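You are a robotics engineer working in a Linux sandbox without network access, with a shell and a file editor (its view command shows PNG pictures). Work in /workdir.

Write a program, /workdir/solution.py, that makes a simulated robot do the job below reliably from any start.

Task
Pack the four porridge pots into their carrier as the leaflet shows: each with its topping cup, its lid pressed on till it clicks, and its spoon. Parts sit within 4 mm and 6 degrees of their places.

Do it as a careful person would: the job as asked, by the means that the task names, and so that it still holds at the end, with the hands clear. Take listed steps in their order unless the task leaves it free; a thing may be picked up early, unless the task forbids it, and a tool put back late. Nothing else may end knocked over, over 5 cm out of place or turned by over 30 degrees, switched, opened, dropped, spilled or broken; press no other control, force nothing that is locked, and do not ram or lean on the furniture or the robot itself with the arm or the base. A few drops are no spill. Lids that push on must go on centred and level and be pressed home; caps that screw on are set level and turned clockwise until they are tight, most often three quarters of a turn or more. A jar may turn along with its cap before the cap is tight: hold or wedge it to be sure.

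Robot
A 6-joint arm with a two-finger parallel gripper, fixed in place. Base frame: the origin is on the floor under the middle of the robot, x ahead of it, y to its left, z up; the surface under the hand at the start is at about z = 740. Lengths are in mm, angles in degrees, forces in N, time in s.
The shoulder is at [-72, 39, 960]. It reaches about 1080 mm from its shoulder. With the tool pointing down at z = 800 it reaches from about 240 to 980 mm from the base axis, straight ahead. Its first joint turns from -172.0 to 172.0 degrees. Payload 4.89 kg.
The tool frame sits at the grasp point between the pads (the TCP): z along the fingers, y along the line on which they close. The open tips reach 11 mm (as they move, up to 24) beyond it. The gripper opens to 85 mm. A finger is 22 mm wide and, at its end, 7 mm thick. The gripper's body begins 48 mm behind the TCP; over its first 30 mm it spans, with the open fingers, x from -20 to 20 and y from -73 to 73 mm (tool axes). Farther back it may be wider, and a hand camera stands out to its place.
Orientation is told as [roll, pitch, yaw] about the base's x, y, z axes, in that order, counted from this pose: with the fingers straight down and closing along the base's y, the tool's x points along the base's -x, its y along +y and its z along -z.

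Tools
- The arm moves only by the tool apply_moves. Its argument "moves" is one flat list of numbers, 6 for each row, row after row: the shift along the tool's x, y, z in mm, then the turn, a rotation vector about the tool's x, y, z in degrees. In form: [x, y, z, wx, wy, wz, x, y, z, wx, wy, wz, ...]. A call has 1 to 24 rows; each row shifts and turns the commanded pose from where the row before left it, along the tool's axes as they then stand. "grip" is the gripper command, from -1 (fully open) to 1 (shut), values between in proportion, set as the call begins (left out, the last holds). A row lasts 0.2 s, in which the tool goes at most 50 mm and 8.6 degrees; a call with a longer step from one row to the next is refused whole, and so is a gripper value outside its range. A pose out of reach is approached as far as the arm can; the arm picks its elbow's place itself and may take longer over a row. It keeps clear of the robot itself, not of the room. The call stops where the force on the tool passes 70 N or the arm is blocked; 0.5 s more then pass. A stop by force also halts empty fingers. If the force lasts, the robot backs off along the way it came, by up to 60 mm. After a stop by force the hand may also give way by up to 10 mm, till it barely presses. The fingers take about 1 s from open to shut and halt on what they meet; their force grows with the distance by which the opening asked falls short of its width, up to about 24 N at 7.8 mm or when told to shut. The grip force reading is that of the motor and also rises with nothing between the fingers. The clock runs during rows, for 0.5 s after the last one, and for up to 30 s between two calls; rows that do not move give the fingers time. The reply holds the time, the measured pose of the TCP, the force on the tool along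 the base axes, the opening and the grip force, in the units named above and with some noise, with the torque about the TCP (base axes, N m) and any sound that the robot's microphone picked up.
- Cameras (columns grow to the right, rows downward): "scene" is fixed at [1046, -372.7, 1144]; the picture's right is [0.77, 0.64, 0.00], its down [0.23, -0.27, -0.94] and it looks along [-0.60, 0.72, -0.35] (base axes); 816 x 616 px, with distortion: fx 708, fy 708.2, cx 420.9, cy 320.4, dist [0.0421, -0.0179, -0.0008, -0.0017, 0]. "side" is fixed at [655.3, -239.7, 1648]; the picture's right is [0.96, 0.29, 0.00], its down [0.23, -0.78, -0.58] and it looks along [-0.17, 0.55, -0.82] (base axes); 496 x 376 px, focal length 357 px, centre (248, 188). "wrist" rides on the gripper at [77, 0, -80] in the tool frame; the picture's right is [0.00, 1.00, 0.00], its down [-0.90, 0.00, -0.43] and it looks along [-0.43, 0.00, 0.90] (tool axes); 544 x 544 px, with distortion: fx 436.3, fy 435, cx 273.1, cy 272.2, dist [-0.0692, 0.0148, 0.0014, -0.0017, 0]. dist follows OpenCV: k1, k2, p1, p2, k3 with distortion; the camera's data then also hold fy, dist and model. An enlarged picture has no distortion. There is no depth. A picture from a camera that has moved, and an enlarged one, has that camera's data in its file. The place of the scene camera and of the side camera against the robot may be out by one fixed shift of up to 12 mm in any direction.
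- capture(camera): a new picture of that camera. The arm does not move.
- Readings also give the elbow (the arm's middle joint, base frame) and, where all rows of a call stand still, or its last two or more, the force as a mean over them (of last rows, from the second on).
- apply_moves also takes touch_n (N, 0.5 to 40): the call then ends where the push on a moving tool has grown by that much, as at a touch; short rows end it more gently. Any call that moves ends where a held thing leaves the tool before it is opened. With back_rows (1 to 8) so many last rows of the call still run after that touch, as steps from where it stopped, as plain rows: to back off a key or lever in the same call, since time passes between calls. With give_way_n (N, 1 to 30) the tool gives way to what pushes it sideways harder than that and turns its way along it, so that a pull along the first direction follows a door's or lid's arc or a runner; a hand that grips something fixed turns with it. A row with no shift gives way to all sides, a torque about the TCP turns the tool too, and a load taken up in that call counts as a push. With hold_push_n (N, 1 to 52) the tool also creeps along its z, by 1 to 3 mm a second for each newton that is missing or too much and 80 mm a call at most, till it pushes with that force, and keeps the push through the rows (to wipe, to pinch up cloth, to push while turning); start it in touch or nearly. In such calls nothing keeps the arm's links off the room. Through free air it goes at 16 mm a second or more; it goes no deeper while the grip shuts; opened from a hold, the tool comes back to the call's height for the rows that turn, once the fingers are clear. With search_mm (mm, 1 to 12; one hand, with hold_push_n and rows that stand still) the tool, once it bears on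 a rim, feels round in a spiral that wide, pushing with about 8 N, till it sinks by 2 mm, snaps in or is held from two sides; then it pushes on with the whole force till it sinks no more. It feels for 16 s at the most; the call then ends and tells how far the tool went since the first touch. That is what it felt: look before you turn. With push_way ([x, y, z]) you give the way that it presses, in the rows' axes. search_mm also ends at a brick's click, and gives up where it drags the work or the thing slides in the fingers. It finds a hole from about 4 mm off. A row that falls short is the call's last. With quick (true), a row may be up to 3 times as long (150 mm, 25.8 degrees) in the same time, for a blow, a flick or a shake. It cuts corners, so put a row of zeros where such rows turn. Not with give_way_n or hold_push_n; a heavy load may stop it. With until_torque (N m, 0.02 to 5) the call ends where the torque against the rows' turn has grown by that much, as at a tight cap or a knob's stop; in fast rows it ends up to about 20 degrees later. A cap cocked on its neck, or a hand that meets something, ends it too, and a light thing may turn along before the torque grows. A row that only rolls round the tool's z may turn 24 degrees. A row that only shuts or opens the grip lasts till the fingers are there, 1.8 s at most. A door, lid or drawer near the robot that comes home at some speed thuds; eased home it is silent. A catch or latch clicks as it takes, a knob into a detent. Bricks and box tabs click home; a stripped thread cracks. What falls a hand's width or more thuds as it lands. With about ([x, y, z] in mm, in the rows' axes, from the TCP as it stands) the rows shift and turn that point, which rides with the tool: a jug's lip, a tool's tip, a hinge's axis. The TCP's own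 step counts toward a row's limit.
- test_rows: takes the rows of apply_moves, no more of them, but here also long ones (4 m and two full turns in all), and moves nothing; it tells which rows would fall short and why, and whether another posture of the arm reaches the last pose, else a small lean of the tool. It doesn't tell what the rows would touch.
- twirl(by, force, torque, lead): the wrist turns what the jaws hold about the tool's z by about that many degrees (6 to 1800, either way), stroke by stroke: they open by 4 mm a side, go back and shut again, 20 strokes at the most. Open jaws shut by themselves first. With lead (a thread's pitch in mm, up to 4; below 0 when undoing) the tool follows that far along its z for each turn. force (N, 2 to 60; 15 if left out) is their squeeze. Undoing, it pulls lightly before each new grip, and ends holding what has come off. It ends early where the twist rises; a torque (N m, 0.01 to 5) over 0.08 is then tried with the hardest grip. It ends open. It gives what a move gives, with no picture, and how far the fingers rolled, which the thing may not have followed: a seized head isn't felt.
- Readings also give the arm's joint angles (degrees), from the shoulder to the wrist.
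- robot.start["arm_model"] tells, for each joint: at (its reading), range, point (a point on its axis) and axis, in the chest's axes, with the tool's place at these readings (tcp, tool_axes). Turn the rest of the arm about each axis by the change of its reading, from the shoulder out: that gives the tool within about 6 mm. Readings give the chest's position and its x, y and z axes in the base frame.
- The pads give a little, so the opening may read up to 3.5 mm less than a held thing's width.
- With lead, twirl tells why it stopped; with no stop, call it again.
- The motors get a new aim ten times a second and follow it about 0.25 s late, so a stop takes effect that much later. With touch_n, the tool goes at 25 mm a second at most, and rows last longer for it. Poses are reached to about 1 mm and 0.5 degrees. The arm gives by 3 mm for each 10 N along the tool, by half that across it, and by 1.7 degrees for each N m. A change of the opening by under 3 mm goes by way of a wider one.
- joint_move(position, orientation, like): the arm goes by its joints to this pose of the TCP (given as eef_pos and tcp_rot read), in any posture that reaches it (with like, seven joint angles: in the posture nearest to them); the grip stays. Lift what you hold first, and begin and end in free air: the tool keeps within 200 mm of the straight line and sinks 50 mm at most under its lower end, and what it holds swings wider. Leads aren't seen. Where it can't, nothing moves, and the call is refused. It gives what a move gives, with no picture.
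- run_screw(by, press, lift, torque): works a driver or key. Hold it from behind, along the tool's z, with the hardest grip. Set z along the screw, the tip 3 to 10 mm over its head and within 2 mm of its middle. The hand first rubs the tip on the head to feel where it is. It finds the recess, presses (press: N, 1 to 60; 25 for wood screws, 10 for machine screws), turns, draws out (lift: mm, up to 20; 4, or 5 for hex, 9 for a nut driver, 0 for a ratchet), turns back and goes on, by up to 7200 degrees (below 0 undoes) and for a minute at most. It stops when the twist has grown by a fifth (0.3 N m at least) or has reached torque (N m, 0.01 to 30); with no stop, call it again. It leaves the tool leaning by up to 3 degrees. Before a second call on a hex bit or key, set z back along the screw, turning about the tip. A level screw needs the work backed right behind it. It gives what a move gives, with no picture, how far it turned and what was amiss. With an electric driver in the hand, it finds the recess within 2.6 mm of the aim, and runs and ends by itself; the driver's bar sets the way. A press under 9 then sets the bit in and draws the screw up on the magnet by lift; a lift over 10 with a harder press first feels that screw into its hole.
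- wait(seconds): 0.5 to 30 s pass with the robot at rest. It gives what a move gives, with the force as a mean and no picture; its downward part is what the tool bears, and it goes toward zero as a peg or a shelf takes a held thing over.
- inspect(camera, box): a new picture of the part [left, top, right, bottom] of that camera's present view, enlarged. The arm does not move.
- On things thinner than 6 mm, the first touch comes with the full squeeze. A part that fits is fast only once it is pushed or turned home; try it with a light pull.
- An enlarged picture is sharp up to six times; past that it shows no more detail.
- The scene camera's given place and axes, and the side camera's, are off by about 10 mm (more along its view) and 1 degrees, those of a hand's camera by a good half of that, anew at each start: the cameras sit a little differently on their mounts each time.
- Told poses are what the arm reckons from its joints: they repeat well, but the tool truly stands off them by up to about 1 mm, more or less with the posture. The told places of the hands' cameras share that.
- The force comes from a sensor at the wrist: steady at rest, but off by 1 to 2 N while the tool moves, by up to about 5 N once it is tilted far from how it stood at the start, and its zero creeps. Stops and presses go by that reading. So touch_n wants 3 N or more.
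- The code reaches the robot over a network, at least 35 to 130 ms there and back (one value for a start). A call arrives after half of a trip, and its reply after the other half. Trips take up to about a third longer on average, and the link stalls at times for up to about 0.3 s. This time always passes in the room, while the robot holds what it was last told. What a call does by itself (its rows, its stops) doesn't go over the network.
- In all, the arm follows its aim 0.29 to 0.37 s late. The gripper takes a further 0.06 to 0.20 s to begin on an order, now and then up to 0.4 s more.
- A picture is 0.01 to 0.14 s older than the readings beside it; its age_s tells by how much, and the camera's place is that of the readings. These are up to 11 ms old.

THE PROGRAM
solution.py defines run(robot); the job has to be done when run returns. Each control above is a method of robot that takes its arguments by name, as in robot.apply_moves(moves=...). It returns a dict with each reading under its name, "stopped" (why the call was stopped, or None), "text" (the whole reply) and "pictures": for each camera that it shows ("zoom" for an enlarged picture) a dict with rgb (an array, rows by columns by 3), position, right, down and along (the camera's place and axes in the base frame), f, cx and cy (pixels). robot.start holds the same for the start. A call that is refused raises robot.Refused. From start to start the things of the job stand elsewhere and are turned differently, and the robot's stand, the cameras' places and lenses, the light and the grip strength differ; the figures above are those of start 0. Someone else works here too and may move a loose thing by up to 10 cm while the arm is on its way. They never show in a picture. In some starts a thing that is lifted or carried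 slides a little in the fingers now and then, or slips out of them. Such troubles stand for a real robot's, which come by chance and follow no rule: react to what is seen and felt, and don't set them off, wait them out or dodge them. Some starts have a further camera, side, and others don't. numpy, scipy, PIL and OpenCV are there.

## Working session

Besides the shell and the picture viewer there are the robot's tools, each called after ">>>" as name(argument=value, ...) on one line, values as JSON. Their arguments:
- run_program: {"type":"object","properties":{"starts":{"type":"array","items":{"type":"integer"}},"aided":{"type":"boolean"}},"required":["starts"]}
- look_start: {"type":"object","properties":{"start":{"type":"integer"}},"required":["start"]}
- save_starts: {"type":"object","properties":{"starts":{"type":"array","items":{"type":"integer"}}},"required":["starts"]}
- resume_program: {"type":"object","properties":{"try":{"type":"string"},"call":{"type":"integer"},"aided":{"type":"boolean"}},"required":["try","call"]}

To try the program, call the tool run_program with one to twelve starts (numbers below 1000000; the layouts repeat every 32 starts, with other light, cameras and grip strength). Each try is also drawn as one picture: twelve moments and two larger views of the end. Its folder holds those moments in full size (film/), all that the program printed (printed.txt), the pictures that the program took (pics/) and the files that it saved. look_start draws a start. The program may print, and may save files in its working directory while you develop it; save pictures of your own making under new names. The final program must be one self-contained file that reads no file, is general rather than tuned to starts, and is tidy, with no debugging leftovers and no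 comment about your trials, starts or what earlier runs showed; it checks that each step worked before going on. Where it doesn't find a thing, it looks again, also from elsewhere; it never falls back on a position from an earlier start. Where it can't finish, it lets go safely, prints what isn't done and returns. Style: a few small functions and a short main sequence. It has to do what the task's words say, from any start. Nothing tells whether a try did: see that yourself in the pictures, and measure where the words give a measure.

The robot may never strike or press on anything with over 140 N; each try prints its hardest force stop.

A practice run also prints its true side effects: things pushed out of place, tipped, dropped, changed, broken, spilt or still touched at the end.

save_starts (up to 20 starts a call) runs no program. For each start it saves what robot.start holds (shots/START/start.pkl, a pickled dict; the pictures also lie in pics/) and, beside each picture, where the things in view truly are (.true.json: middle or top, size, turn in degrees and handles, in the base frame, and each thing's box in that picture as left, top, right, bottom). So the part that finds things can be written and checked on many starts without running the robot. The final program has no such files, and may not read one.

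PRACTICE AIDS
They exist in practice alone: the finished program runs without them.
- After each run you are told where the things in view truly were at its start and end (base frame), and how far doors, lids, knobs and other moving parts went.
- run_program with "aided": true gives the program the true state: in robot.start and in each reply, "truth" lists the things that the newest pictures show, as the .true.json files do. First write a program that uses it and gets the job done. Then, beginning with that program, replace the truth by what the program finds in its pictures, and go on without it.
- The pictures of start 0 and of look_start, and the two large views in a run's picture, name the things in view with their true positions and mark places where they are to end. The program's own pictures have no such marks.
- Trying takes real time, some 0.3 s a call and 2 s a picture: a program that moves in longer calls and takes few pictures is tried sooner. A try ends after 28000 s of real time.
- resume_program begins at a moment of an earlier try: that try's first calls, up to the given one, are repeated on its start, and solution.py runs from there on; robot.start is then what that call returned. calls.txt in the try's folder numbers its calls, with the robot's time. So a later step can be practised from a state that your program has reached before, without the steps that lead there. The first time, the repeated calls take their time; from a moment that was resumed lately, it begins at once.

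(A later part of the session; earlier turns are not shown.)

```bash
cd /workdir; grep -E "SETBACK|END|CRASH|survey|insert|search_c|heard" runs/011_start36/log.txt | cut -c1-150 | head -70; echo; tail -42 runs/011_start32/log.txt | cut -c1-170
```

```text
16| SETBACK the arm was stopped on its way
24| survey lens [-0. -2. -1.] fixtures 5
40| insert red pot True off [0.  0.4 0.7]
48| SETBACK the yellow pot wasn't between the fingers
71| insert yellow pot True off [ 0.5 -0.4  0.9]
88| insert green pot True off [ 0.6 -0.8  0.9]
106| insert blue pot True off [-0.4  0.8  0.4]
116| SETBACK the arm was stopped on its way
124| SETBACK the hazelnut cup wasn't found
163| insert hazelnut cup True off [0.1 0.5 1. ]
180| insert chocolate cup True off [0.2 0.4 2.8]
198| insert raspberry cup True off [0.8 0.1 0.9]
215| insert banana cup True off [0.4 0.2 1.2]
231|    mv {'touch_n': 7} [426.4, 562.9, 856.2] F [-0.6, -0.2, -0.1] w 59.3 heard: snap
232| insert red lid True off [0.2 0.3 0.4]
248|    mv {'touch_n': 7} [481.8, 507.3, 856.3] F [-0.2, -0.6, 0.6] w 59.3 heard: snap
249| insert yellow lid True off [ 0.2 -0.1  0.7]
265|    mv {'touch_n': 7} [537.0, 450.2, 857.1] F [-0.6, 0.0, 0.5] w 59.3 heard: snap
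266| insert green lid True off [0.2 0.4 0.6]
283|    mv {'touch_n': 7} [591.8, 400.4, 861.0] F [-0.4, 1.0, 0.4] w 58.7 heard: snap
284| insert blue lid True off [-0.2 -0.1  0.9]
308| insert red spoon True off [-0.3 -0.3 -0.7]
325| insert yellow spoon True off [0.3 0.5 0.5]
342| insert green spoon True off [-0.7 -0.5 -0.5]
359| search_carrier [500.2 469.2 756.5]
367| search_carrier [500.3 469.1 756.5]
372| insert blue spoon False off [-1.1  0.4 30. ]
377| insert blue spoon False off [-0.3 -0.1 30.9]
381| search_carrier [500.6 468.9 756.5]
385| search_carrier [500.6 469.1 756.5]
390| insert blue spoon False off [-1.5  0.6 30.2]
390| SETBACK the blue spoon didn't go in
390| END packed 15 cpu 39

286|    mv {'grip': 1.0} [605.4, 141.6, 856.2] F [0.1, 0.3, 0.4] w 6.5
289|    fit green spoon 1 0.53 by [0.4 0.4 0.1] 1.1 ERR [ 0.4  0.5 -0.3] tilt 1/0
289|    fit None carrier 1 0.60 by [-0.1 -0.   0. ] 0.2 ERR [ 0.6 -0.8  0.5] tilt 0/0
291|    mv {'touch_n': 5} [415.5, 473.4, 885.6] F [0.1, 0.5, 0.2] w 6.5
292|    fit green spoon 1 0.35 by [0.2 0.3 0. ] 0.3 ERR [0.1 0.9 0.1] tilt 0/1
292|    fit None carrier 1 0.57 by [0.1 0.  0. ] 0.1 ERR [ 0.7 -0.8  0.5] tilt 0/0
293|    mv {'touch_n': 5} [414.8, 475.0, 881.9] F [0.5, 0.7, 0.5] w 6.5
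294|    mv {'touch_n': 7} [414.6, 475.2, 854.9] F [0.0, 1.0, 1.0] w 6.5
295| insert green spoon True off [-0.4 -0.2 -0.1]
296|    mv {'grip': 0.68} [414.7, 475.2, 854.9] F [0.1, 0.4, 0.3] w 13.9
298|    fit None carrier 1 0.55 by [ 0.  -0.3 -0. ] 0.2 ERR [ 0.8 -1.1  0.5] tilt 0/0
298|    fit green spoon 1 0.59 by [-0.9  0.6  0.1] 0.3 ERR [0.6 1.1 0.6] tilt 0/0
298| seated green spoon True
298| plan blue spoon lean 0 w 6 slant 0/0 roll -136/2 stretch 519 final True
300|    fit blue spoon 3 0.69 by [ 0.1 -0.2 -0. ] 1.1 ERR [-0.1 -1.2  0.5] tilt 0/0
300|    fit blue spoon 1 0.68 by [ 0.1 -0.1 -0. ] 0.2 ERR [ 0.1 -1.3  0.5] tilt 0/0
301|    mv {'touch_n': 5} [672.6, 68.1, 856.1] F [0.0, 0.5, 0.6] w 27.9
302|    fit blue spoon 4 0.69 by [ 0.  -0.2 -0. ] 0.1 ERR [-0.  -1.4  0.5] tilt 0/0
302|    fit blue spoon 1 0.68 by [ 0.2 -0.3  0.2] 0.4 ERR [ 0.1 -1.7  0.7] tilt 0/0
303|    mv {'touch_n': 5} [672.4, 66.2, 855.6] F [-0.2, 0.8, 0.3] w 27.9
304|    mv {'grip': 1.0} [672.4, 66.2, 855.6] F [0.0, 0.7, 0.5] w 6.5
307|    fit blue spoon 1 0.57 by [1.  0.4 0.4] 1.1 ERR [ 0.5 -0.1  0.6] tilt 1/0
307|    fit None carrier 1 0.56 by [-0.3 -0.7  0. ] 0.0 ERR [ 0.4 -1.5  0.5] tilt 0/0
309|    mv {'touch_n': 5} [351.7, 424.9, 884.9] F [0.0, 0.3, 0.1] w 6.5
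310|    fit blue spoon 1 0.55 by [ 0.3  0.3 -0.1] 0.6 ERR [0.8 0.6 0.1] tilt 1/1
310|    fit None carrier 1 0.48 by [ 1.3 -0.2 -0. ] 0.4 ERR [ 1.6 -1.7  0.5] tilt 0/0
310| insert blue spoon False off [ 0.  -0.1 30.6]
312|    fit blue spoon 1 0.60 by [ 0.   0.  -0.1] 0.7 ERR [ 0.8 -0.2  0.6] tilt 1/2
312|    fit None carrier 1 0.57 by [0.4 0.3 0. ] 0.1 ERR [ 0.7 -1.2  0.5] tilt 0/0
314|    mv {'touch_n': 5} [352.0, 425.3, 885.0] F [-0.2, 0.4, 0.4] w 6.5
315|    fit blue spoon 1 0.59 by [-0.2  0.3 -0.1] 0.2 ERR [0.6 0.3 0. ] tilt 0/1
315|    fit None carrier 1 0.45 by [-0.4  1.1  0. ] 0.4 ERR [ 0.3 -0.1  0.5] tilt 0/0
315| insert blue spoon False off [ 1.1 -1.  30.5]
317|    fit blue spoon 1 0.65 by [0.2 0.1 0. ] 0.1 ERR [0.6 0.8 0.7] tilt 0/0
317|    fit None carrier 1 0.57 by [-0.1  0.4  0. ] 0.1 ERR [ 0.6 -0.8  0.5] tilt 0/0
319|    mv {'touch_n': 5} [352.7, 425.5, 885.2] F [-0.1, 0.5, 0.5] w 6.5
320|    fit blue spoon 1 0.64 by [ 0.1  0.2 -0. ] 0.6 ERR [0.1 1.1 0.2] tilt 0/0
320|    fit None carrier 1 0.51 by [-0.1  0.1  0. ] 0.1 ERR [ 0.6 -0.7  0.5] tilt 0/0
320| insert blue spoon False off [-0.3 -0.2 30.7]
320| SETBACK the blue spoon didn't go in
320| the blue spoon didn't go in
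320| END packed 15 cpu 25
```

```bash
cd /workdir && ls && wc -l src/*.py dev/*.py && cat dev/build.sh
```

```text
dev
pics
runs
shots
solution.py
src
start0
view
  429 src/a_vision.py
  148 src/b_find.py
  180 src/c_plan.py
  398 src/d_run.py
   44 dev/base.py
   65 dev/closeup_prog.py
   34 dev/data.py
   80 dev/meas.py
   15 dev/mont.py
   36 dev/stats.py
   60 dev/survey_prog.py
   18 dev/t1.py
   16 dev/t10.py
   16 dev/t11.py
   19 dev/t12.py
   36 dev/t2.py
   13 dev/t3.py
   37 dev/t4.py
   26 dev/t5.py
   28 dev/t6.py
   12 dev/t7.py
   48 dev/t8.py
   20 dev/t9.py
   84 dev/tail.py
   13 dev/truth.py
 1875 total
#!/bin/sh
cd /workdir; cat src/a_vision.py src/b_find.py src/c_plan.py src/d_run.py > solution.py
[ "$1" = final ] || cat dev/tail.py >> solution.py
python3 -c "import ast;ast.parse(open('/workdir/solution.py').read())"; wc -l solution.py
```

```bash
cd /workdir && cat src/a_vision.py
```

```text
"""Pack four porridge pots, each with topping cup, lid and spoon, into their carrier.

Everything is located by fitting the parts' outlines to pictures from the wrist camera.
Poses are 4 x 4 matrices in the base frame; lengths are in mm, angles in degrees.
"""
from dataclasses import dataclass
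from itertools import product

import cv2
import numpy as np
from scipy.ndimage import gaussian_filter1d
from scipy.spatial.transform import Rotation

TABLE, TRAY = 740.0, 750.0
X, Y, Z = np.eye(3)


# ---------------------------------------------------------------- geometry

def unit(v):
    return v / np.maximum(np.linalg.norm(v, axis=-1, keepdims=True), 1e-9)


def shift(offset):
    pose = np.eye(4)
    pose[:3, 3] = offset
    return pose


def turn(rotvec):
    pose = np.eye(4)
    pose[:3, :3] = Rotation.from_rotvec(rotvec, degrees=True).as_matrix()
    return pose


def apply(pose, points):
    return points @ pose[:3, :3].T + pose[:3, 3]


def inverse(pose):
    return np.linalg.inv(pose)


def heading(v):
    return np.degrees(np.arctan2(v[1], v[0]))


def angle(a, b):
    return np.degrees(np.arccos(np.clip(unit(a) @ unit(b), -1, 1)))


def line(a, b, count):
    """Points on a segment, each followed by its tangent."""
    a, b = np.array(a, float), np.array(b, float)
    points = a + (np.arange(count)[:, None] + 0.5) / count * (b - a)
    return np.hstack([points, np.tile(b - a, (count, 1))])


def ellipse(centre, u, v, count):
    t = np.linspace(0, 2 * np.pi, count, endpoint=False)[:, None]
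    return np.hstack([centre + np.cos(t) * u + np.sin(t) * v, np.cos(t) * v - np.sin(t) * u])


def rectangle(centre, u, v, counts):
    corners = [centre - u - v, centre + u - v, centre + u + v, centre - u + v]
    return np.vstack([line(corners[k - 1], corners[k], counts[(k + 1) % 2]) for k in range(4)])


def box_corners(low, high):
    return np.stack(np.meshgrid(*zip(low, high)), -1).reshape(-1, 3).astype(float)


# ---------------------------------------------------------------- shapes
# A shape tells its edges as seen from an eye, and what fills a point of its own frame:
# 0 air, 1 material of the part's colour, 2 other material.

class Round:
    """A solid of revolution about z: an outer profile of (z, radius), a bore of (radius, from z, to z),
    the rings that show as edges, a band of the wall in another colour, and the material of its filling."""

    def __init__(self, name, profile, bore, rings, band=(0, 0), filling=1):
        self.name, self.bore, self.band, self.filling = name, bore, band, filling
        self.zs, self.rs = np.array(profile, float).T
        self.height = self.zs[-1]
        self.centre = Z * self.height / 2
        self.rings = np.vstack([ellipse(Z * z, X * r, Y * r, 44) for z, r in rings])
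        levels = np.r_[self.zs, np.arange(8, self.height, 8)]
        self.hull = np.vstack([ellipse(Z * z, X * r, Y * r, 16)[:, :3]
                               for z, r in zip(levels, np.interp(levels, self.zs, self.rs))])

    def solid(self, p):
        return np.hypot(p[..., 0], p[..., 1]) < np.interp(p[..., 2], self.zs, self.rs, 0, 0)

    def material(self, p):
        radius, low, high = self.bore
        z, r = p[..., 2], np.hypot(p[..., 0], p[..., 1])
        wall = np.where((z > self.band[0]) & (z < self.band[1]), 2, 1)
        inside = np.where(z > high, 1, np.where(z > low, 0, np.where(z > low - 2, self.filling, wall)))
        return self.solid(p) * np.where(r < radius, inside, wall)

    def edges(self, eye):
        found = [self.rings]
        for z0, z1, r0, r1 in zip(self.zs, self.zs[1:], self.rs, self.rs[1:]):
            grazing = (r0 + (r1 - r0) * (eye[2] - z0) / (z1 - z0)) / np.hypot(*eye[:2])
            if z1 - z0 > 5 and abs(grazing) < 1:
                for a in np.arctan2(eye[1], eye[0]) + np.arccos(grazing) * np.array([-1, 1]):
                    out = np.array([np.cos(a), np.sin(a), 0])
                    found.append(line(out * r0 + Z * z0, out * r1 + Z * z1, int((z1 - z0) / 3.5)))
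        return np.vstack(found)


class Outlined:
    """A shape whose edges are the same from every side."""

    def edges(self, eye):
        return self.outline

    def material(self, p):
        return self.solid(p) * 2


class Spoon(Outlined):
    """Stands on its handle, wide along x, with the bowl's hollow facing -y."""
    name, height, centre = "spoon", 109.0, Z * 54.5
    outline = np.vstack(
        [line((x, y, 0), (x, y, 74), 20) for x in (-5, 5) for y in (-2, 2)]
        + [rectangle(Z * 0.0, X * 5, Y * 2, (4, 2))]
        + [ellipse(np.array([0, y, 91]), X * 12.5 * k, Z * 18 * k, n)
           for y, k, n in ((-2.2, 1, 36), (-1.2, 1, 36), (3.3, 0.5, 24), (4.1, 0.15, 8))])
    hull = outline[::2, :3]

    def solid(self, p):
        x, y, z = np.moveaxis(p, -1, 0)
        bowl = np.hypot(x / 12.5, (z - 91) / 18)
        handle = (abs(x) < 5) & (abs(y) < 2) & (z > 0) & (z < 76)
        return handle | ((bowl < 1) & (y > -2.2) & (y < np.interp(bowl, (0.15, 0.5, 1), (4.1, 3.3, -1.2))))

    material = solid


class Carrier(Outlined):
    """Four holes along x, Monday's first, each with a spoon slot on its -y side."""
    name, centre = "carrier", Z * 16.5
    holes = np.array([[x, 14.0, 33.0] for x in (-117, -39, 39, 117)])
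    marks = holes - Y * 52
    hull = box_corners((-160, -52, 0), (160, 52, 33))
    outline = np.vstack([ellipse(hole, X * 26.9, Y * 26.9, 36) for hole in holes]
                        + [rectangle(slot, X * 5.9, Y * 2.75, (4, 2)) for slot in marks]
                        + [rectangle(Z * 33, X * 160, Y * 52, (30, 12))])

    def solid(self, p):
        return (abs(p - self.centre) < (160, 52, 16.3)).all(-1)


class Holder(Outlined):
    """The block in which a spoon stands at first."""
    name, centre = "holder", Z * 10
    hull = box_corners((-13, -9, 0), (13, 9, 20))

    def solid(self, p):
        return (abs(p - self.centre) < (13, 9, 10)).all(-1)


class Leaflet(Outlined):
    """An A3 card that faces -y and leans back; its marks are the four lids in the drawing from above."""
    name, up = "leaflet", np.array([0, 0.479, 0.878])
    centre = up * 153
    marks = up * 76 + np.outer([76, 109.4, 142.9, 176.3], X)
    hull = np.vstack([line(X * -210, (-210, 146, 268), 30)[:, :3], line(X * 210, (210, 146, 268), 30)[:, :3],
                      box_corners((-210, 0, 0), (210, 150, 5))])

    def __init__(self):
        self.outline = np.vstack([ellipse(mark, X * 12.6, self.up * 12.6, 16) for mark in self.marks]
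                                 + [rectangle(self.centre, X * 210, self.up * 148.5, (30, 20))])

    def solid(self, p):
        x, y, z = np.moveaxis(p, -1, 0)
        return (abs(x) < 210) & (z > 4) & (z < 265) & (abs(y - z * self.up[1] / self.up[2] - 5.5) < 5)


POT = Round("pot", [(0, 24), (3, 26.15), (74.9, 26.15), (75, 28.9), (78, 28.9), (78.1, 26), (85, 26)], (23.9, 45, 99),
            [(0, 24), (3, 26.15), (35, 26.25), (60.2, 26.25), (75, 28.9), (78, 28.9), (85, 26), (85, 23.9)], (35, 60.2), 2)
CUP_PROFILE = [(0, 19), (17.9, 22.8), (18, 26), (28, 26)]
CUP_RINGS = [(0, 19), (18, 26), (28, 26), (28, 24.35)]
CUP = Round("cup", CUP_PROFILE, (24.35, 22, 99), CUP_RINGS)
PLAIN_CUP = Round("cup", CUP_PROFILE, (24.35, 28, 99), CUP_RINGS, (-1, 99))
LID = Round("lid", [(0, 29.45), (19.3, 29.45)], (27.5, -1, 17), [(0, 29.45), (0, 27.5), (19.3, 29.45)])
SPOON, CARRIER, HOLDER, LEAFLET = Spoon(), Carrier(), Holder(), Leaflet()


@dataclass(eq=False)
class Thing:
    shape: object
    colour: str = None
    pose: np.ndarray = None

    @property
    def middle(self):
        return apply(self.pose, self.shape.centre)

    @property
    def hull(self):
        return apply(self.pose, self.shape.hull)

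    @property
    def tilt(self):
        return angle(self.pose[:3, 2], Z)

    def at(self, pose):
        return Thing(self.shape, self.colour, pose)

    def __str__(self):
        return f"{self.colour} {self.shape.name}"


def tip_length(opening):
    """How far the fingertips reach beyond the TCP."""
    return np.interp(opening, (0, 10, 30, 52, 60, 70, 85), (24.3, 24.5, 23.6, 20.6, 19.1, 16.4, 11))


def finger_boxes(opening):
    """Tip, finger and knuckle of either finger, as opposite corners in the tool frame."""
    tip, half = tip_length(opening), opening / 2
    return [((-x, side * half, tip - back), (x, side * (half + y), tip - front))
            for side in (-1, 1) for x, y, front, back in ((11, 8, 0, 7), (11, 14, 7, 38), (19, 31, 38, 62))]


# ---------------------------------------------------------------- pictures

# Ranges of hue (degrees) and saturation once the picture is white-balanced.
COLOURS = {"red": (-7, 12, 0.40, 2), "yellow": (36.5, 64, 0.47, 2), "green": (90, 175, 0.24, 2),
           "blue": (200, 245, 0.30, 2), "raspberry": (-45, -6, 0.22, 2), "hazelnut": (10, 28, 0.54, 2),
           "banana": (37.5, 64, 0.14, 0.5), "white": (-99, 400, -1, 0.16), "wood": (18, 40, 0.24, 0.7)}


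def white_balance(pictures):
    """The colour of the trays and walls, which are the commonest pale things."""
    pixels = np.vstack([p["rgb"][::5, ::5].reshape(-1, 3) for p in pictures]).astype(np.float32)
    top = pixels.max(1)
    pixels = pixels[(pixels.min(1) > 0.7 * top) & (top > 90) & (top < 250)]
    tints = pixels / pixels.mean(1, keepdims=True)
    tint = np.median(tints, 0)
    for _ in range(3):
        tint = np.median(tints[np.argsort(abs(tints - tint).max(1))[:len(tints) // 2]], 0)
    return tint


def sample(image, uv):
    flat = np.clip(uv, -9, 9999).reshape(len(uv), -1, 2).astype(np.float32)
    values = cv2.remap(image, flat, None, cv2.INTER_LINEAR, borderMode=cv2.BORDER_CONSTANT)
    return values.reshape(uv.shape[:-1] + image.shape[2:])


class Lens:
    """What all pictures of one camera share: its colour cast and the error of its told place."""

    def __init__(self, tint):
        self.tint, self.error = tint, np.eye(4)


class View:
    def __init__(self, picture, lens, hand=None, opening=None):
        self.rgb, self.lens, self.hand, self.opening = picture["rgb"], lens, hand, opening
        self.told = shift(picture["position"])
        self.told[:3, :3] = Rotation.from_matrix(np.c_[picture["right"], picture["down"], picture["along"]]).as_matrix()
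        self.focal = np.array([picture["f"], picture.get("fy", picture["f"])])
        self.principal = np.array([picture["cx"], picture["cy"]])
        self.dist = np.array(picture.get("dist", np.zeros(5)), float)
        self.tones = cv2.GaussianBlur(np.log(self.rgb.astype(np.float32) + 30), (0, 0), 0.6)
        self.masks = {}
        self.cover_fingers()

    def cover_fingers(self):
        self.free = np.zeros(self.rgb.shape[:2], np.float32)
        self.free[3:-3, 3:-3] = 1
        for low, high in finger_boxes(self.opening) if self.hand is not None else ():
            self.blank(self.free, apply(self.hand, box_corners(low, high)))

    @property
    def pose(self):
        return self.told @ self.lens.error

    @property
    def eye(self):
        return self.pose[:3, 3]

    def project(self, points):
        local = apply(inverse(self.pose), points)
        x, y = np.moveaxis(np.clip(local[..., :2] / np.maximum(local[..., 2:], 1), -2, 2), -1, 0)
        k1, k2, p1, p2, k3 = self.dist
        r2 = x * x + y * y
        radial = 1 + r2 * (k1 + r2 * (k2 + r2 * k3))
        bent = [x * radial + 2 * p1 * x * y + p2 * (r2 + 2 * x * x), y * radial + 2 * p2 * x * y + p1 * (r2 + 2 * y * y)]
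        return np.stack(bent, -1) * self.focal + self.principal

    def on_plane(self, uv, z):
        """Where the rays of these pixels meet the level z."""
        flat = ((np.reshape(uv, (-1, 1, 2)) - self.principal) / self.focal).astype(float)
        rays = np.c_[cv2.undistortPoints(flat, np.eye(3), self.dist)[:, 0], np.ones(len(flat))] @ self.pose[:3, :3].T
        return self.eye + rays * (z - self.eye[2]) / np.minimum(rays[:, 2:], -1e-3)

    def pixel_size(self, points):
        return (points - self.eye) @ self.pose[:3, 2] / self.focal[0]

    def sees(self, points):
        return sample(self.free, self.project(points)) > 0.9

    def blank(self, image, points):
        cv2.fillConvexPoly(image, cv2.convexHull(self.project(points).round().astype(np.int32)), 0)

    def mask(self, colour):
        """For each pixel, from 0 to 1, how well it has this colour."""
        if colour not in self.masks:
            balanced = cv2.GaussianBlur(self.rgb / self.lens.tint, (0, 0), 0.9).astype(np.float32)
            hue, saturation, value = cv2.split(cv2.cvtColor(balanced, cv2.COLOR_RGB2HSV))
            hue, light = (hue + 60) % 360 - 60, value / np.median(value)
            if colour == "slot":
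                margin = (0.55 - value / (1 + cv2.morphologyEx(value, cv2.MORPH_CLOSE, np.ones((25, 25))))) / 0.1
            elif colour == "chocolate":
                margin = np.minimum(np.log(0.38 / (light + 0.01)) / 0.7, (0.62 - saturation) / 0.16)
            else:
                h0, h1, s0, s1 = COLOURS[colour]
                margin = np.minimum.reduce([(hue - h0) / 3, (h1 - hue) / 3, (saturation - s0) / 0.08,
                                            (s1 - saturation) / 0.08, (light - (0.6 if colour == "white" else 0.15)) / 0.1])
            self.masks[colour] = (np.clip(margin + 0.5, 0, 1) * 255).astype(np.uint8)
        return self.masks[colour]

    def blobs(self, colour, z, smallest, largest, free=None):
        """Middles, on the level z, of the patches of a colour with an area in this range (mm2)."""
        mask = (self.mask(colour) > 127) & ((self.free if free is None else free) > 0)
        _, _, stats, middles = cv2.connectedComponentsWithStats(mask.astype(np.uint8))
        places = self.on_plane(middles[1:], z) if len(middles) > 1 else np.zeros((0, 3))
        areas = stats[1:, cv2.CC_STAT_AREA] * self.pixel_size(places) ** 2
        return places[(areas > smallest) & (areas < largest) & (stats[1:, cv2.CC_STAT_AREA] > 5)]


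# ---------------------------------------------------------------- outline fitting

RAY_STEPS = np.r_[np.arange(-90, -4, 1.6), np.arange(-4, 4, 0.4), np.arange(4, 70, 1.6)].astype(np.float32)


def hidden(points, eye, others):
    """Which of the points lie behind one of the other things."""
    rays, covered = unit(eye - points), np.zeros(len(points), bool)
    for other in others:
        radius = np.linalg.norm(other.shape.hull - other.shape.centre, axis=1).max()
        nearest = ((other.middle - points) * rays).sum(1)
        near = (np.linalg.norm(points + rays * nearest[:, None] - other.middle, axis=1) < radius) & (nearest > -radius)
        if near.any():
            steps = np.maximum(nearest[near, None] + np.linspace(-radius, radius, 40), 2)
            path = points[near, None] + steps[..., None] * rays[near, None]
            covered[near] |= other.shape.solid(apply(inverse(other.pose), path)).any(1)
    return covered


def contour(thing, view, others=()):
    """The thing's visible edge points in its own frame, their normals across the line of sight, and their
    polarity: 1 where the thing's colour lies behind the normal only, -1 ahead of it only, else 0."""
    eye = apply(inverse(thing.pose), view.eye)
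    edges = thing.shape.edges(eye)
    edges = edges[view.sees(apply(thing.pose, edges[:, :3]))]
    if len(edges):
        edges = edges[~hidden(apply(thing.pose, edges[:, :3]), view.eye, others)]
    points, rays = edges[:, :3], unit(edges[:, :3] - eye)
    normals = unit(np.cross(edges[:, 3:], rays))
    depth, painted = [], []
    for side in (-0.45, 0.45):
        path = (points + side * normals)[:, None].astype(np.float32) + rays[:, None].astype(np.float32) * RAY_STEPS[:, None]
        material = thing.shape.material(path)
        first = (material > 0).argmax(1)
        hit = material[np.arange(len(points)), first]
        depth.append(np.where(hit > 0, RAY_STEPS[first], np.inf))
        painted.append((hit == 1).astype(int))
    seen = np.maximum(*depth) > -0.9
    return points[seen], normals[seen], (painted[0] - painted[1])[seen]


def match_edges(view, colour, points, normals, polarity, reach):
    """For each point the way (px) along its normal to the best edge within reach, and that edge's quality."""
    steps = np.arange(-reach - 3, reach + 3.1, 0.5)
    uv = view.project(points[:, None] + (normals * view.pixel_size(points)[:, None])[:, None] * steps[:, None])
    slope = np.linalg.norm(gaussian_filter1d(sample(view.tones, uv), 1.2, axis=1, order=1), axis=2)
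    quality = slope / (slope + 0.015)
    if polarity.any():
        member = sample(view.mask(colour), uv) / 255.0
        drop = polarity[:, None] * (np.roll(member, 5, 1) - np.roll(member, -5, 1))
        quality = quality * np.where(polarity[:, None] == 0, 1, np.clip(0.15 + 1.3 * drop, 0, 1))
    peak = (slope >= np.roll(slope, 1, 1)) & (slope >= np.roll(slope, -1, 1)) & (abs(steps) <= reach)
    quality = quality * peak * (sample(view.free, uv) > 0.9)
    best = (quality * np.exp(-0.5 * (steps / reach) ** 2)).argmax(1).clip(1, len(steps) - 2)
    rows = np.arange(len(points))
    before, top, after = (slope[rows, best + k] for k in (-1, 0, 1))
    between = np.clip((before - after) / np.minimum(before - 2 * top + after, -1e-9) / 2, -0.5, 0.5)
    return steps[best] + between * 0.5, quality[rows, best]


def fit(thing, views, spread, reaches=(10, 6, 4, 2.5, 2), others=(), calibrate=False):
    """Move the thing's pose till its edges lie on those in the views; tells the share that then does.
    spread is the pose's uncertainty: shifts along and turns about its own axes. With calibrate
    the error of the camera's told place is fitted too."""
    stiffness = np.r_[spread, [10, 10, 15, 1, 1, 1] if calibrate else []] ** -2.0
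    centre, moved, support = thing.shape.centre, np.zeros(len(stiffness)), 0.0
    for stage, reach in enumerate(reaches):
        if stage % 2 == 0:
            contours = [(view, *contour(thing, view, others)) for view in views]
        matches = []
        for view, points, normals, polarity in contours:
            use = (polarity != 0) | (reach < 5) | (not polarity.any())
            if use.sum() >= 8:
                placed, turned = apply(thing.pose, points[use]), normals[use] @ thing.pose[:3, :3].T
                row = [normals[use], np.radians(np.cross(points[use] - centre, normals[use]))]
                if calibrate:
                    row += [-v @ view.pose[:3, :3] for v in (turned, np.radians(np.cross(placed - view.eye, turned)))]
                matches.append((np.hstack(row) / view.pixel_size(placed)[:, None], np.where(polarity[use], 1, 0.3),
                                *match_edges(view, thing.colour, placed, turned, polarity[use], reach)))
        if not matches:
            return 0.0
        rows, telling, ways, quality = map(np.concatenate, zip(*matches))
        step = np.zeros(len(stiffness))
        for scale in (0.6, 0.3, 0.2, 0.2):
            weighted = rows.T * (2 * quality / reach) ** 2 / (1 + ((ways - rows @ step) / (scale * reach)) ** 2)
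            step = np.linalg.solve(weighted @ rows + np.diag(stiffness), weighted @ ways - stiffness * moved)
        moved += step
        thing.pose = thing.pose @ shift(centre + step[:3]) @ turn(step[3:6]) @ shift(-centre)
        if calibrate:
            views[0].lens.error = views[0].lens.error @ shift(step[6:9]) @ turn(step[9:])
        good = np.minimum(quality * 1.5, 1) * np.exp(-0.5 * ((ways - rows @ step) / 0.9) ** 2)
        support = good @ telling / (telling.sum() + 10)
    return support
```

```bash
cd /workdir && cat src/b_find.py
```

```text
# ---------------------------------------------------------------- finding things

DAYS = [("red", "hazelnut"), ("yellow", "chocolate"), ("green", "raspberry"), ("blue", "banana")]
LEVEL = (15, 15, 0.01, 0.01, 0.01, 15)
LOOSE = (15, 15, 15, 15, 15, 20)


def rows_of_four(marks, found):
    """Level poses that bring at least three of four marks onto the places found for each."""
    spacing, poses = np.linalg.norm(marks[1] - marks[0]), []
    for k in range(3):
        for a, b in product(found[k], found[k + 1]):
            if abs(np.linalg.norm(b - a) / spacing - 1) < 0.15:
                pose = shift((a + b) / 2) @ turn(Z * heading(b - a)) @ shift(-marks[k:k + 2].mean(0))
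                hits = sum((np.linalg.norm(places - mark, axis=1) < spacing / 5).any()
                           for places, mark in zip(found, apply(pose, marks)))
                if hits >= 3 and not any(np.allclose(apply(pose, marks), apply(p, marks), atol=6) for p in poses):
                    poses.append(pose)
    return poses


def find_marked(shape, colours, views, spread=LEVEL, riders=(), others=(), least=0.62):
    """The pose of the carrier or the leaflet, from its row of four marks, or None.
    riders are things that stand in it, with their poses in its frame."""
    best = None
    for view in views:
        found = [view.blobs(colour, TABLE + shape.marks[0, 2], 20, 150 if colour == "slot" else 1500) for colour in colours]
        for pose in rows_of_four(shape.marks, found):
            thing, hiding = Thing(shape, None, pose), [*others, *(rider.at(pose @ rider.pose) for rider in riders)]
            fit(thing, [view], spread, (12, 8, 6, 4), hiding)
            support = fit(thing, views, spread, (6, 4, 3, 2), hiding)
            if support > least:
                best, least = thing.pose, support
    return best


def sight_carrier(view):
    """The carrier's pose in one view of a camera whose place is still in doubt."""
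    return find_marked(CARRIER, ["slot"] * 4, [view], (15, 15, 20, 1, 1, 6), least=0.68)


def calibrate(carrier, views):
    """Find the camera's true place on the hand and the carrier's pose; tells how well they then agree."""
    sightings = [(view, pose) for view in views if (pose := sight_carrier(view)) is not None]
    if len(sightings) < 2:
        return 0.0
    rows = np.vstack([np.c_[view.pose[:3, :3], -X, -Y] for view, _ in sightings])
    found = np.linalg.lstsq(rows, np.concatenate([Z * TABLE - pose[:3, 3] for _, pose in sightings]), rcond=0.05)[0]
    views[0].lens.error = views[0].lens.error @ shift(found[:3])
    carrier.pose = shift([*found[3:], TABLE]) @ turn(Z * heading(sightings[-1][1][:3, 0]))
    for reaches in ((12, 8, 6, 4), (4, 3, 2, 2)):
        for view in views:
            view.cover_fingers()
        support = fit(carrier, views, LEVEL, reaches, calibrate=True)
    return support


def attitudes(shape):
    """Groups of ways in which a part may rest, the likeliest first."""
    def tipped(tilts, count, spins=(0,)):
        return [turn(Z * yaw) @ turn(Y * tilt) @ turn(Z * spin)
                for tilt, spin, yaw in product(tilts, spins, np.arange(count) * 360 / count)]
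    if shape is SPOON:
        return [tipped([0], 12), tipped([90], 36, (90, -90))]
    standing = [tipped([0], 1), tipped([14, 27], 8)]
    return standing + [tipped([90], 24), tipped([78, 102], 16)] if shape is POT else standing


def freedom(part):
    """A spoon can only stand in a holder or a slot; anything else may rest at a slant."""
    return LEVEL if part.shape is SPOON and part.tilt < 20 else LOOSE


def colour_patches(part, views, others):
    """Places where the views show the part's colour, other than on things that are known."""
    spots = []
    for view in views:
        free = view.free.copy()
        for other in others:
            if other.colour == part.colour or other.shape is LEAFLET:
                view.blank(free, other.hull)
        spots += list(view.blobs(part.colour, TRAY + part.shape.centre[2], 90, 7000, free))
    spots, places = np.reshape(spots, (-1, 3)), []
    spots = spots[np.hypot(spots[:, 0], spots[:, 1]) < 1250]
    while len(spots) and len(places) < 10:
        near = np.linalg.norm(spots[:, None] - spots, axis=2) < 35
        cluster = near[near.sum(1).argmax()]
        places.append(spots[cluster].mean(0))
        spots = spots[~cluster]
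    return places


def best_shift(thing, views, others):
    """Slide the thing over the table to where its outline best parts its colour from the rest; tells how well."""
    levels = [TRAY - TABLE] if freedom(thing) is LEVEL else [0, TRAY - TABLE]
    shifts = np.array(list(product(range(-45, 46, 3), range(-45, 46, 3), levels)), float)
    total, count = np.zeros(len(shifts)), 25
    for view in views:
        points, normals, polarity = contour(thing, view, others)
        keep = np.flatnonzero(polarity)[::2]
        moves = view.project(thing.middle + shifts) - view.project(thing.middle)
        for offset, sign in ((-1.7, 1), (3.5, -1)) if len(keep) else ():
            uv = view.project(apply(thing.pose, points[keep] + offset * polarity[keep, None] * normals[keep]))
            total += sample(view.mask(thing.colour), uv + moves[:, None]).sum(1) / 255 * sign
        count += len(keep)
    thing.pose = shift(shifts[total.argmax()]) @ thing.pose
    return total.max() / count


def best_views(place, views):
    return sorted((view for view in views if view.sees(place[None])[0]), key=lambda view: np.linalg.norm(view.eye - place))[:4]


def plausible(thing, others):
    """Whether the thing rests on something and doesn't share its room with another part."""
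    low = thing.hull[:, 2].min()
    return TABLE - 7 < low < TABLE + 45 and not any(
        isinstance(other.shape, Round) and other.shape.solid(apply(inverse(other.pose), thing.middle)) for other in others)


def settle(part, eye):
    """Slide the part along the line of sight, where its place is least sure, till it rests on the table or a tray."""
    low, sight = part.hull[:, 2].min(), unit(part.middle - eye)
    gap = min((TABLE - low, TRAY - low), key=abs)
    if abs(gap) < 4.5 and sight[2] < -0.5:
        part.pose = shift(sight * gap / sight[2]) @ part.pose


def find_part(part, views, others):
    """The part's pose wherever the views show it, or None."""
    places, best, least = colour_patches(part, views, others), None, 0.4
    for group in attitudes(part.shape):
        guesses = []
        for place, attitude in product(places, group):
            guess, near = part.at(attitude), [other for other in others if np.linalg.norm(other.middle - place) < 250]
            guess.pose = shift([*(place - guess.middle)[:2], TABLE - guess.hull[:, 2].min()]) @ attitude
            guesses.append((best_shift(guess, best_views(place, views)[:3], near), guess))
        for _, guess in sorted(guesses, key=lambda scored: -scored[0])[:4]:
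            chosen = best_views(guess.middle, views)
            fit(guess, chosen, freedom(guess), (8, 6, 6, 5), others)
            support = fit(guess, chosen, freedom(guess), (5, 4, 3, 2), others)
            if support > least and plausible(guess, others):
                best, least = guess.pose, support
        if least > (0.5 if part.shape is SPOON else 0.62):
            break
        least += 0.03 * (best is not None)
    return best
```

```bash
cd /workdir && cat src/c_plan.py
```

```text
# ---------------------------------------------------------------- reach and room

BASE = np.array([60.0, 0.0, 960.0])
DOWN = turn(Y * 180)
CELL, SPAN = 2.0, 1300.0
MARGINS = np.array([0, 2, 4, 8, 14, 22, 34, 48, 62, 76])
ROOMY = 14


def posture(hands):
    """For tool poses: the first and last joints' angles, the arm's stretch, and the middles of the wrist's housings."""
    x, y, z, tcp = np.moveaxis(hands[..., :3, :], -1, 0)
    outer = tcp - 242 * z
    east, north = (outer - BASE)[..., 0], (outer - BASE)[..., 1]
    swing = np.arctan2(north, east) - np.arcsin(np.minimum(134 / np.hypot(east, north), 1))
    across = np.stack([-np.sin(swing), np.cos(swing), 0 * swing], -1)
    link = unit(np.cross(z, across))
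    inner = outer - 100 * link
    roll = np.degrees(np.arctan2((link * y).sum(-1), -(link * x).sum(-1)))
    stretch = np.linalg.norm(inner - 134 * across - BASE, axis=-1)
    return np.degrees(swing), roll, stretch, np.stack([outer, inner, inner - 65 * across, inner - 130 * across], -2)


def reachable(hands, limit=808):
    _, roll, stretch, _ = posture(hands)
    return (abs(roll) < 168) & (stretch > 230) & (stretch < limit)


def hand_points(*openings):
    """Points that fill the hand at these openings, each with its radius, in the tool frame."""
    def filled(low, high, step, radius):
        axes = [np.linspace(a, b, int(abs(b - a) / step) + 2) for a, b in zip(low, high)]
        return [(*point, radius) for point in product(*axes)]
    points = [(0, 0, z, 46) for z in (-120, -160, -200)]
    for low, high in (((-16, -69, -75), (16, 69, -52)), ((66, -14, -121), (98, 14, -80)), ((-54, -13, -116), (-34, 13, -70))):
        points += filled(low, high, 20, 8)
    for opening in openings:
        for low, high in finger_boxes(opening):
            points += filled(low, high, 15, 0)
    return np.array(points)


def cells(points):
    return ((points[..., :2] + SPAN) / CELL).round().astype(np.int32).clip(0, int(2 * SPAN / CELL) - 1)


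def paint(heights, points, height):
    outline = cv2.convexHull(cells(points))
    x, y, w, h = cv2.boundingRect(outline)
    inside = cv2.fillConvexPoly(np.zeros((h, w), np.uint8), outline - (x, y), 1) > 0
    window = heights[y:y + h, x:x + w]
    window[inside] = np.maximum(window[inside], round(height))


def map_ground(views):
    """Heights of the bare room: the table, the white trays, and walls beyond all the wood that was seen."""
    ticks = np.arange(-SPAN, SPAN, 4 * CELL) + 1.5 * CELL
    grid = np.stack([*np.meshgrid(ticks, ticks), np.full((len(ticks),) * 2, TRAY)], -1)
    votes, wood = np.zeros(grid.shape[:2]), [ellipse(BASE, X * 300, Y * 300, 12)[:, :3]]
    for view in views:
        seen, uv = view.sees(grid) & (view.pixel_size(grid) > 0.2), view.project(grid)
        votes += seen * (sample(view.mask("white"), uv) / 255 - sample(view.mask("wood"), uv) / 255)
        patch = cv2.erode((view.mask("wood") > 127).astype(np.uint8), np.ones((7, 7)))
        _, labels, stats, _ = cv2.connectedComponentsWithStats(patch)
        wide = np.r_[0, stats[1:, cv2.CC_STAT_AREA] > 8000].astype(np.float32)[labels]
        wood.append(grid[seen & (sample(wide, uv) > 0.9)])
    trays = cv2.morphologyEx((votes > 0.3).astype(np.uint8), cv2.MORPH_CLOSE, np.ones((9, 9)))
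    ground = np.where(cv2.resize(trays, None, fx=4, fy=4) > 0, TRAY, TABLE).astype(np.int16)
    room = cv2.fillConvexPoly(np.zeros(ground.shape, np.uint8), cv2.convexHull(cells(np.vstack(wood))), 1)
    ground[room == 0] = 3000
    return ground


class Obstacles:
    """The highest thing within each of the margins around every spot of the table."""

    def __init__(self, ground, things):
        heights = ground.copy()
        for thing in things:
            hull = thing.hull
            for level in np.arange(hull[:, 2].max(), hull[:, 2].min(), -6):
                paint(heights, hull[hull[:, 2] > level - 7], level)
        layers = [heights]
        for k in range(1, int(MARGINS[-1] / CELL) + 1):
            heights = cv2.dilate(heights, cv2.getStructuringElement(cv2.MORPH_CROSS if k % 2 else cv2.MORPH_RECT, (3, 3)))
            if k * CELL in MARGINS:
                layers.append(heights)
        self.layers = np.stack(layers, -1)

    def under(self, points):
        column, row = np.moveaxis(cells(points), -1, 0)
        return self.layers[row, column]

    def clearance(self, hands, points, gap=1.5):
        """For each tool pose, how far the points and the wrist keep sideways from all that they don't clear by the gap."""
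        placed = np.concatenate([points[:, :3] @ hands[:, :3, :3].transpose(0, 2, 1) + hands[:, None, :3, 3], posture(hands)[3]], 1)
        radii = np.r_[points[:, 3], [60] * 4]
        free = ((placed[..., 2] - radii - gap)[..., None] > self.under(placed)).sum(-1)
        return np.minimum((np.r_[-1, MARGINS][free] - radii).min(-1), ROOMY)


def sweep(start, goal, bow=0.0):
    """Tool poses on the way to the goal, bowed toward the base. The hand turns the way its last joint allows,
    and its lean changes evenly, so that what it holds stays upright."""
    def split(hand):
        x, y, z, w = Rotation.from_matrix((hand @ DOWN)[:3, :3]).as_quat()
        yaw, (swing, roll) = np.degrees(2 * np.arctan2(z, w)), posture(hand)[:2]
        lean = Rotation.from_matrix((turn(Z * -yaw) @ hand @ DOWN)[:3, :3]).as_rotvec(degrees=True)
        return np.r_[hand[:3, 3], lean, yaw + 360 * round((swing - roll - yaw) / 360)]
    a, b = split(start), split(goal)
    inward = unit((BASE - (a + b)[:3] / 2) * (1, 1, 0)) * bow
    count = int(max((np.linalg.norm(b[:3] - a[:3]) + 4 * bow) / 20, np.linalg.norm(b[3:] - a[3:]) / 3.5)) + 1
    steps = [(a + t * (b - a), 4 * t * (1 - t)) for t in np.linspace(0, 1, count + 1)]
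    return np.array([shift(s[:3] + inward * bulge) @ turn(Z * s[6]) @ turn(s[3:6]) @ DOWN for s, bulge in steps])


def route(start, goal, obstacles, points):
    """The lowest roomy way: up, across and down, as a list of tool poses; None if there is no free one."""
    best, most = None, 1
    for rise, bow in sorted(product((0, 25, 50, 80, 120, 170, 240), (0, 80, 180)), key=sum):
        level = min(start[2, 3], goal[2, 3]) + rise
        across = sweep(*(shift(Z * max(level - end[2, 3], 0)) @ end for end in (start, goal)), bow)
        room = obstacles.clearance(across, points, 18).min() if reachable(across[1:], 812).all() else -1
        if room > most:
            best, most = across, room
        if room >= ROOMY:
            break
    return None if best is None else [*sweep(start, best[0])[2::2], best[0], *best[::2], best[-1], *sweep(best[-1], goal)[::2], goal]


# ---------------------------------------------------------------- grasps

APPROACH = 80


@dataclass
class Grasp:
    """A way to hold a part: the tool's pose in the part's frame, the width held, the opening
    around the part, and a cost for being less sure than others."""
    tool: np.ndarray
    width: float
    opening: float
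    cost: float


def grasps(shape):
    def family(height, beyond, width, opening, leans, cost=0, spins=(0,)):
        return [Grasp(shift(Z * height) @ turn(Z * spin) @ turn(Y * lean) @ DOWN @ shift(Z * (beyond - tip_length(width))),
                      width, opening, cost + abs(lean) / 2) for lean in leans for spin in spins]
    slight = (0, -12, 12, -24, 24, -35, 35)
    if shape is POT:
        return (family(76.5, 15, 57.3, 72, slight)
                + family(44, 14, 52, 72, (-45, 45, -60, 60, -90, 90, -115, 115, -130, 130), 10))
    if shape is LID:
        return family(12, 7, 58.3, 72, slight[:5]) + family(13, 3, 58.3, 72, slight, 15)
    if shape is SPOON:
        return family(91, 10, 6.5, 28, slight[:5], spins=(0, 180))
    return family(23, 3, 52, 68, slight)


def grasp_costs(shape, pose, obstacles, current, placing):
    """For each grasp of the shape at this pose: the least cost, and the tool pose that has it."""
    spins = np.array([turn(Z * spin) for spin in (range(0, 360, 10) if isinstance(shape, Round) else [0])])
    found = []
    for grasp in grasps(shape):
        hands = pose @ spins @ grasp.tool
        slant = np.degrees(np.arccos(np.clip(-hands[:, 2, 2], -1, 1)))
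        stations = [hands, hands @ shift(Z * -35), hands @ shift(Z * -APPROACH)]
        usable = (slant < 66) & np.all([reachable(h) for h in (*stations, shift(Z * 90) @ hands)], 0)
        costs = np.full(len(hands), np.inf)
        if usable.any():
            points = hand_points(grasp.width, grasp.width + 8 if placing else grasp.opening)
            room = np.min([obstacles.clearance(h[usable], points) for h in stations], 0)
            _, roll, stretch, _ = posture(hands[usable])
            costs[usable] = (np.where(room < 0, np.inf, 80 / (1 + np.maximum(room, 0) / 2)) + slant[usable] / 5
                             + abs(roll - posture(current)[1]) / 60 + np.maximum(abs(roll) - 140, 0) / 3
                             + np.maximum(stretch - 780, 0) / 2)
        found.append((costs.min(), hands[costs.argmin()]))
    return found
```

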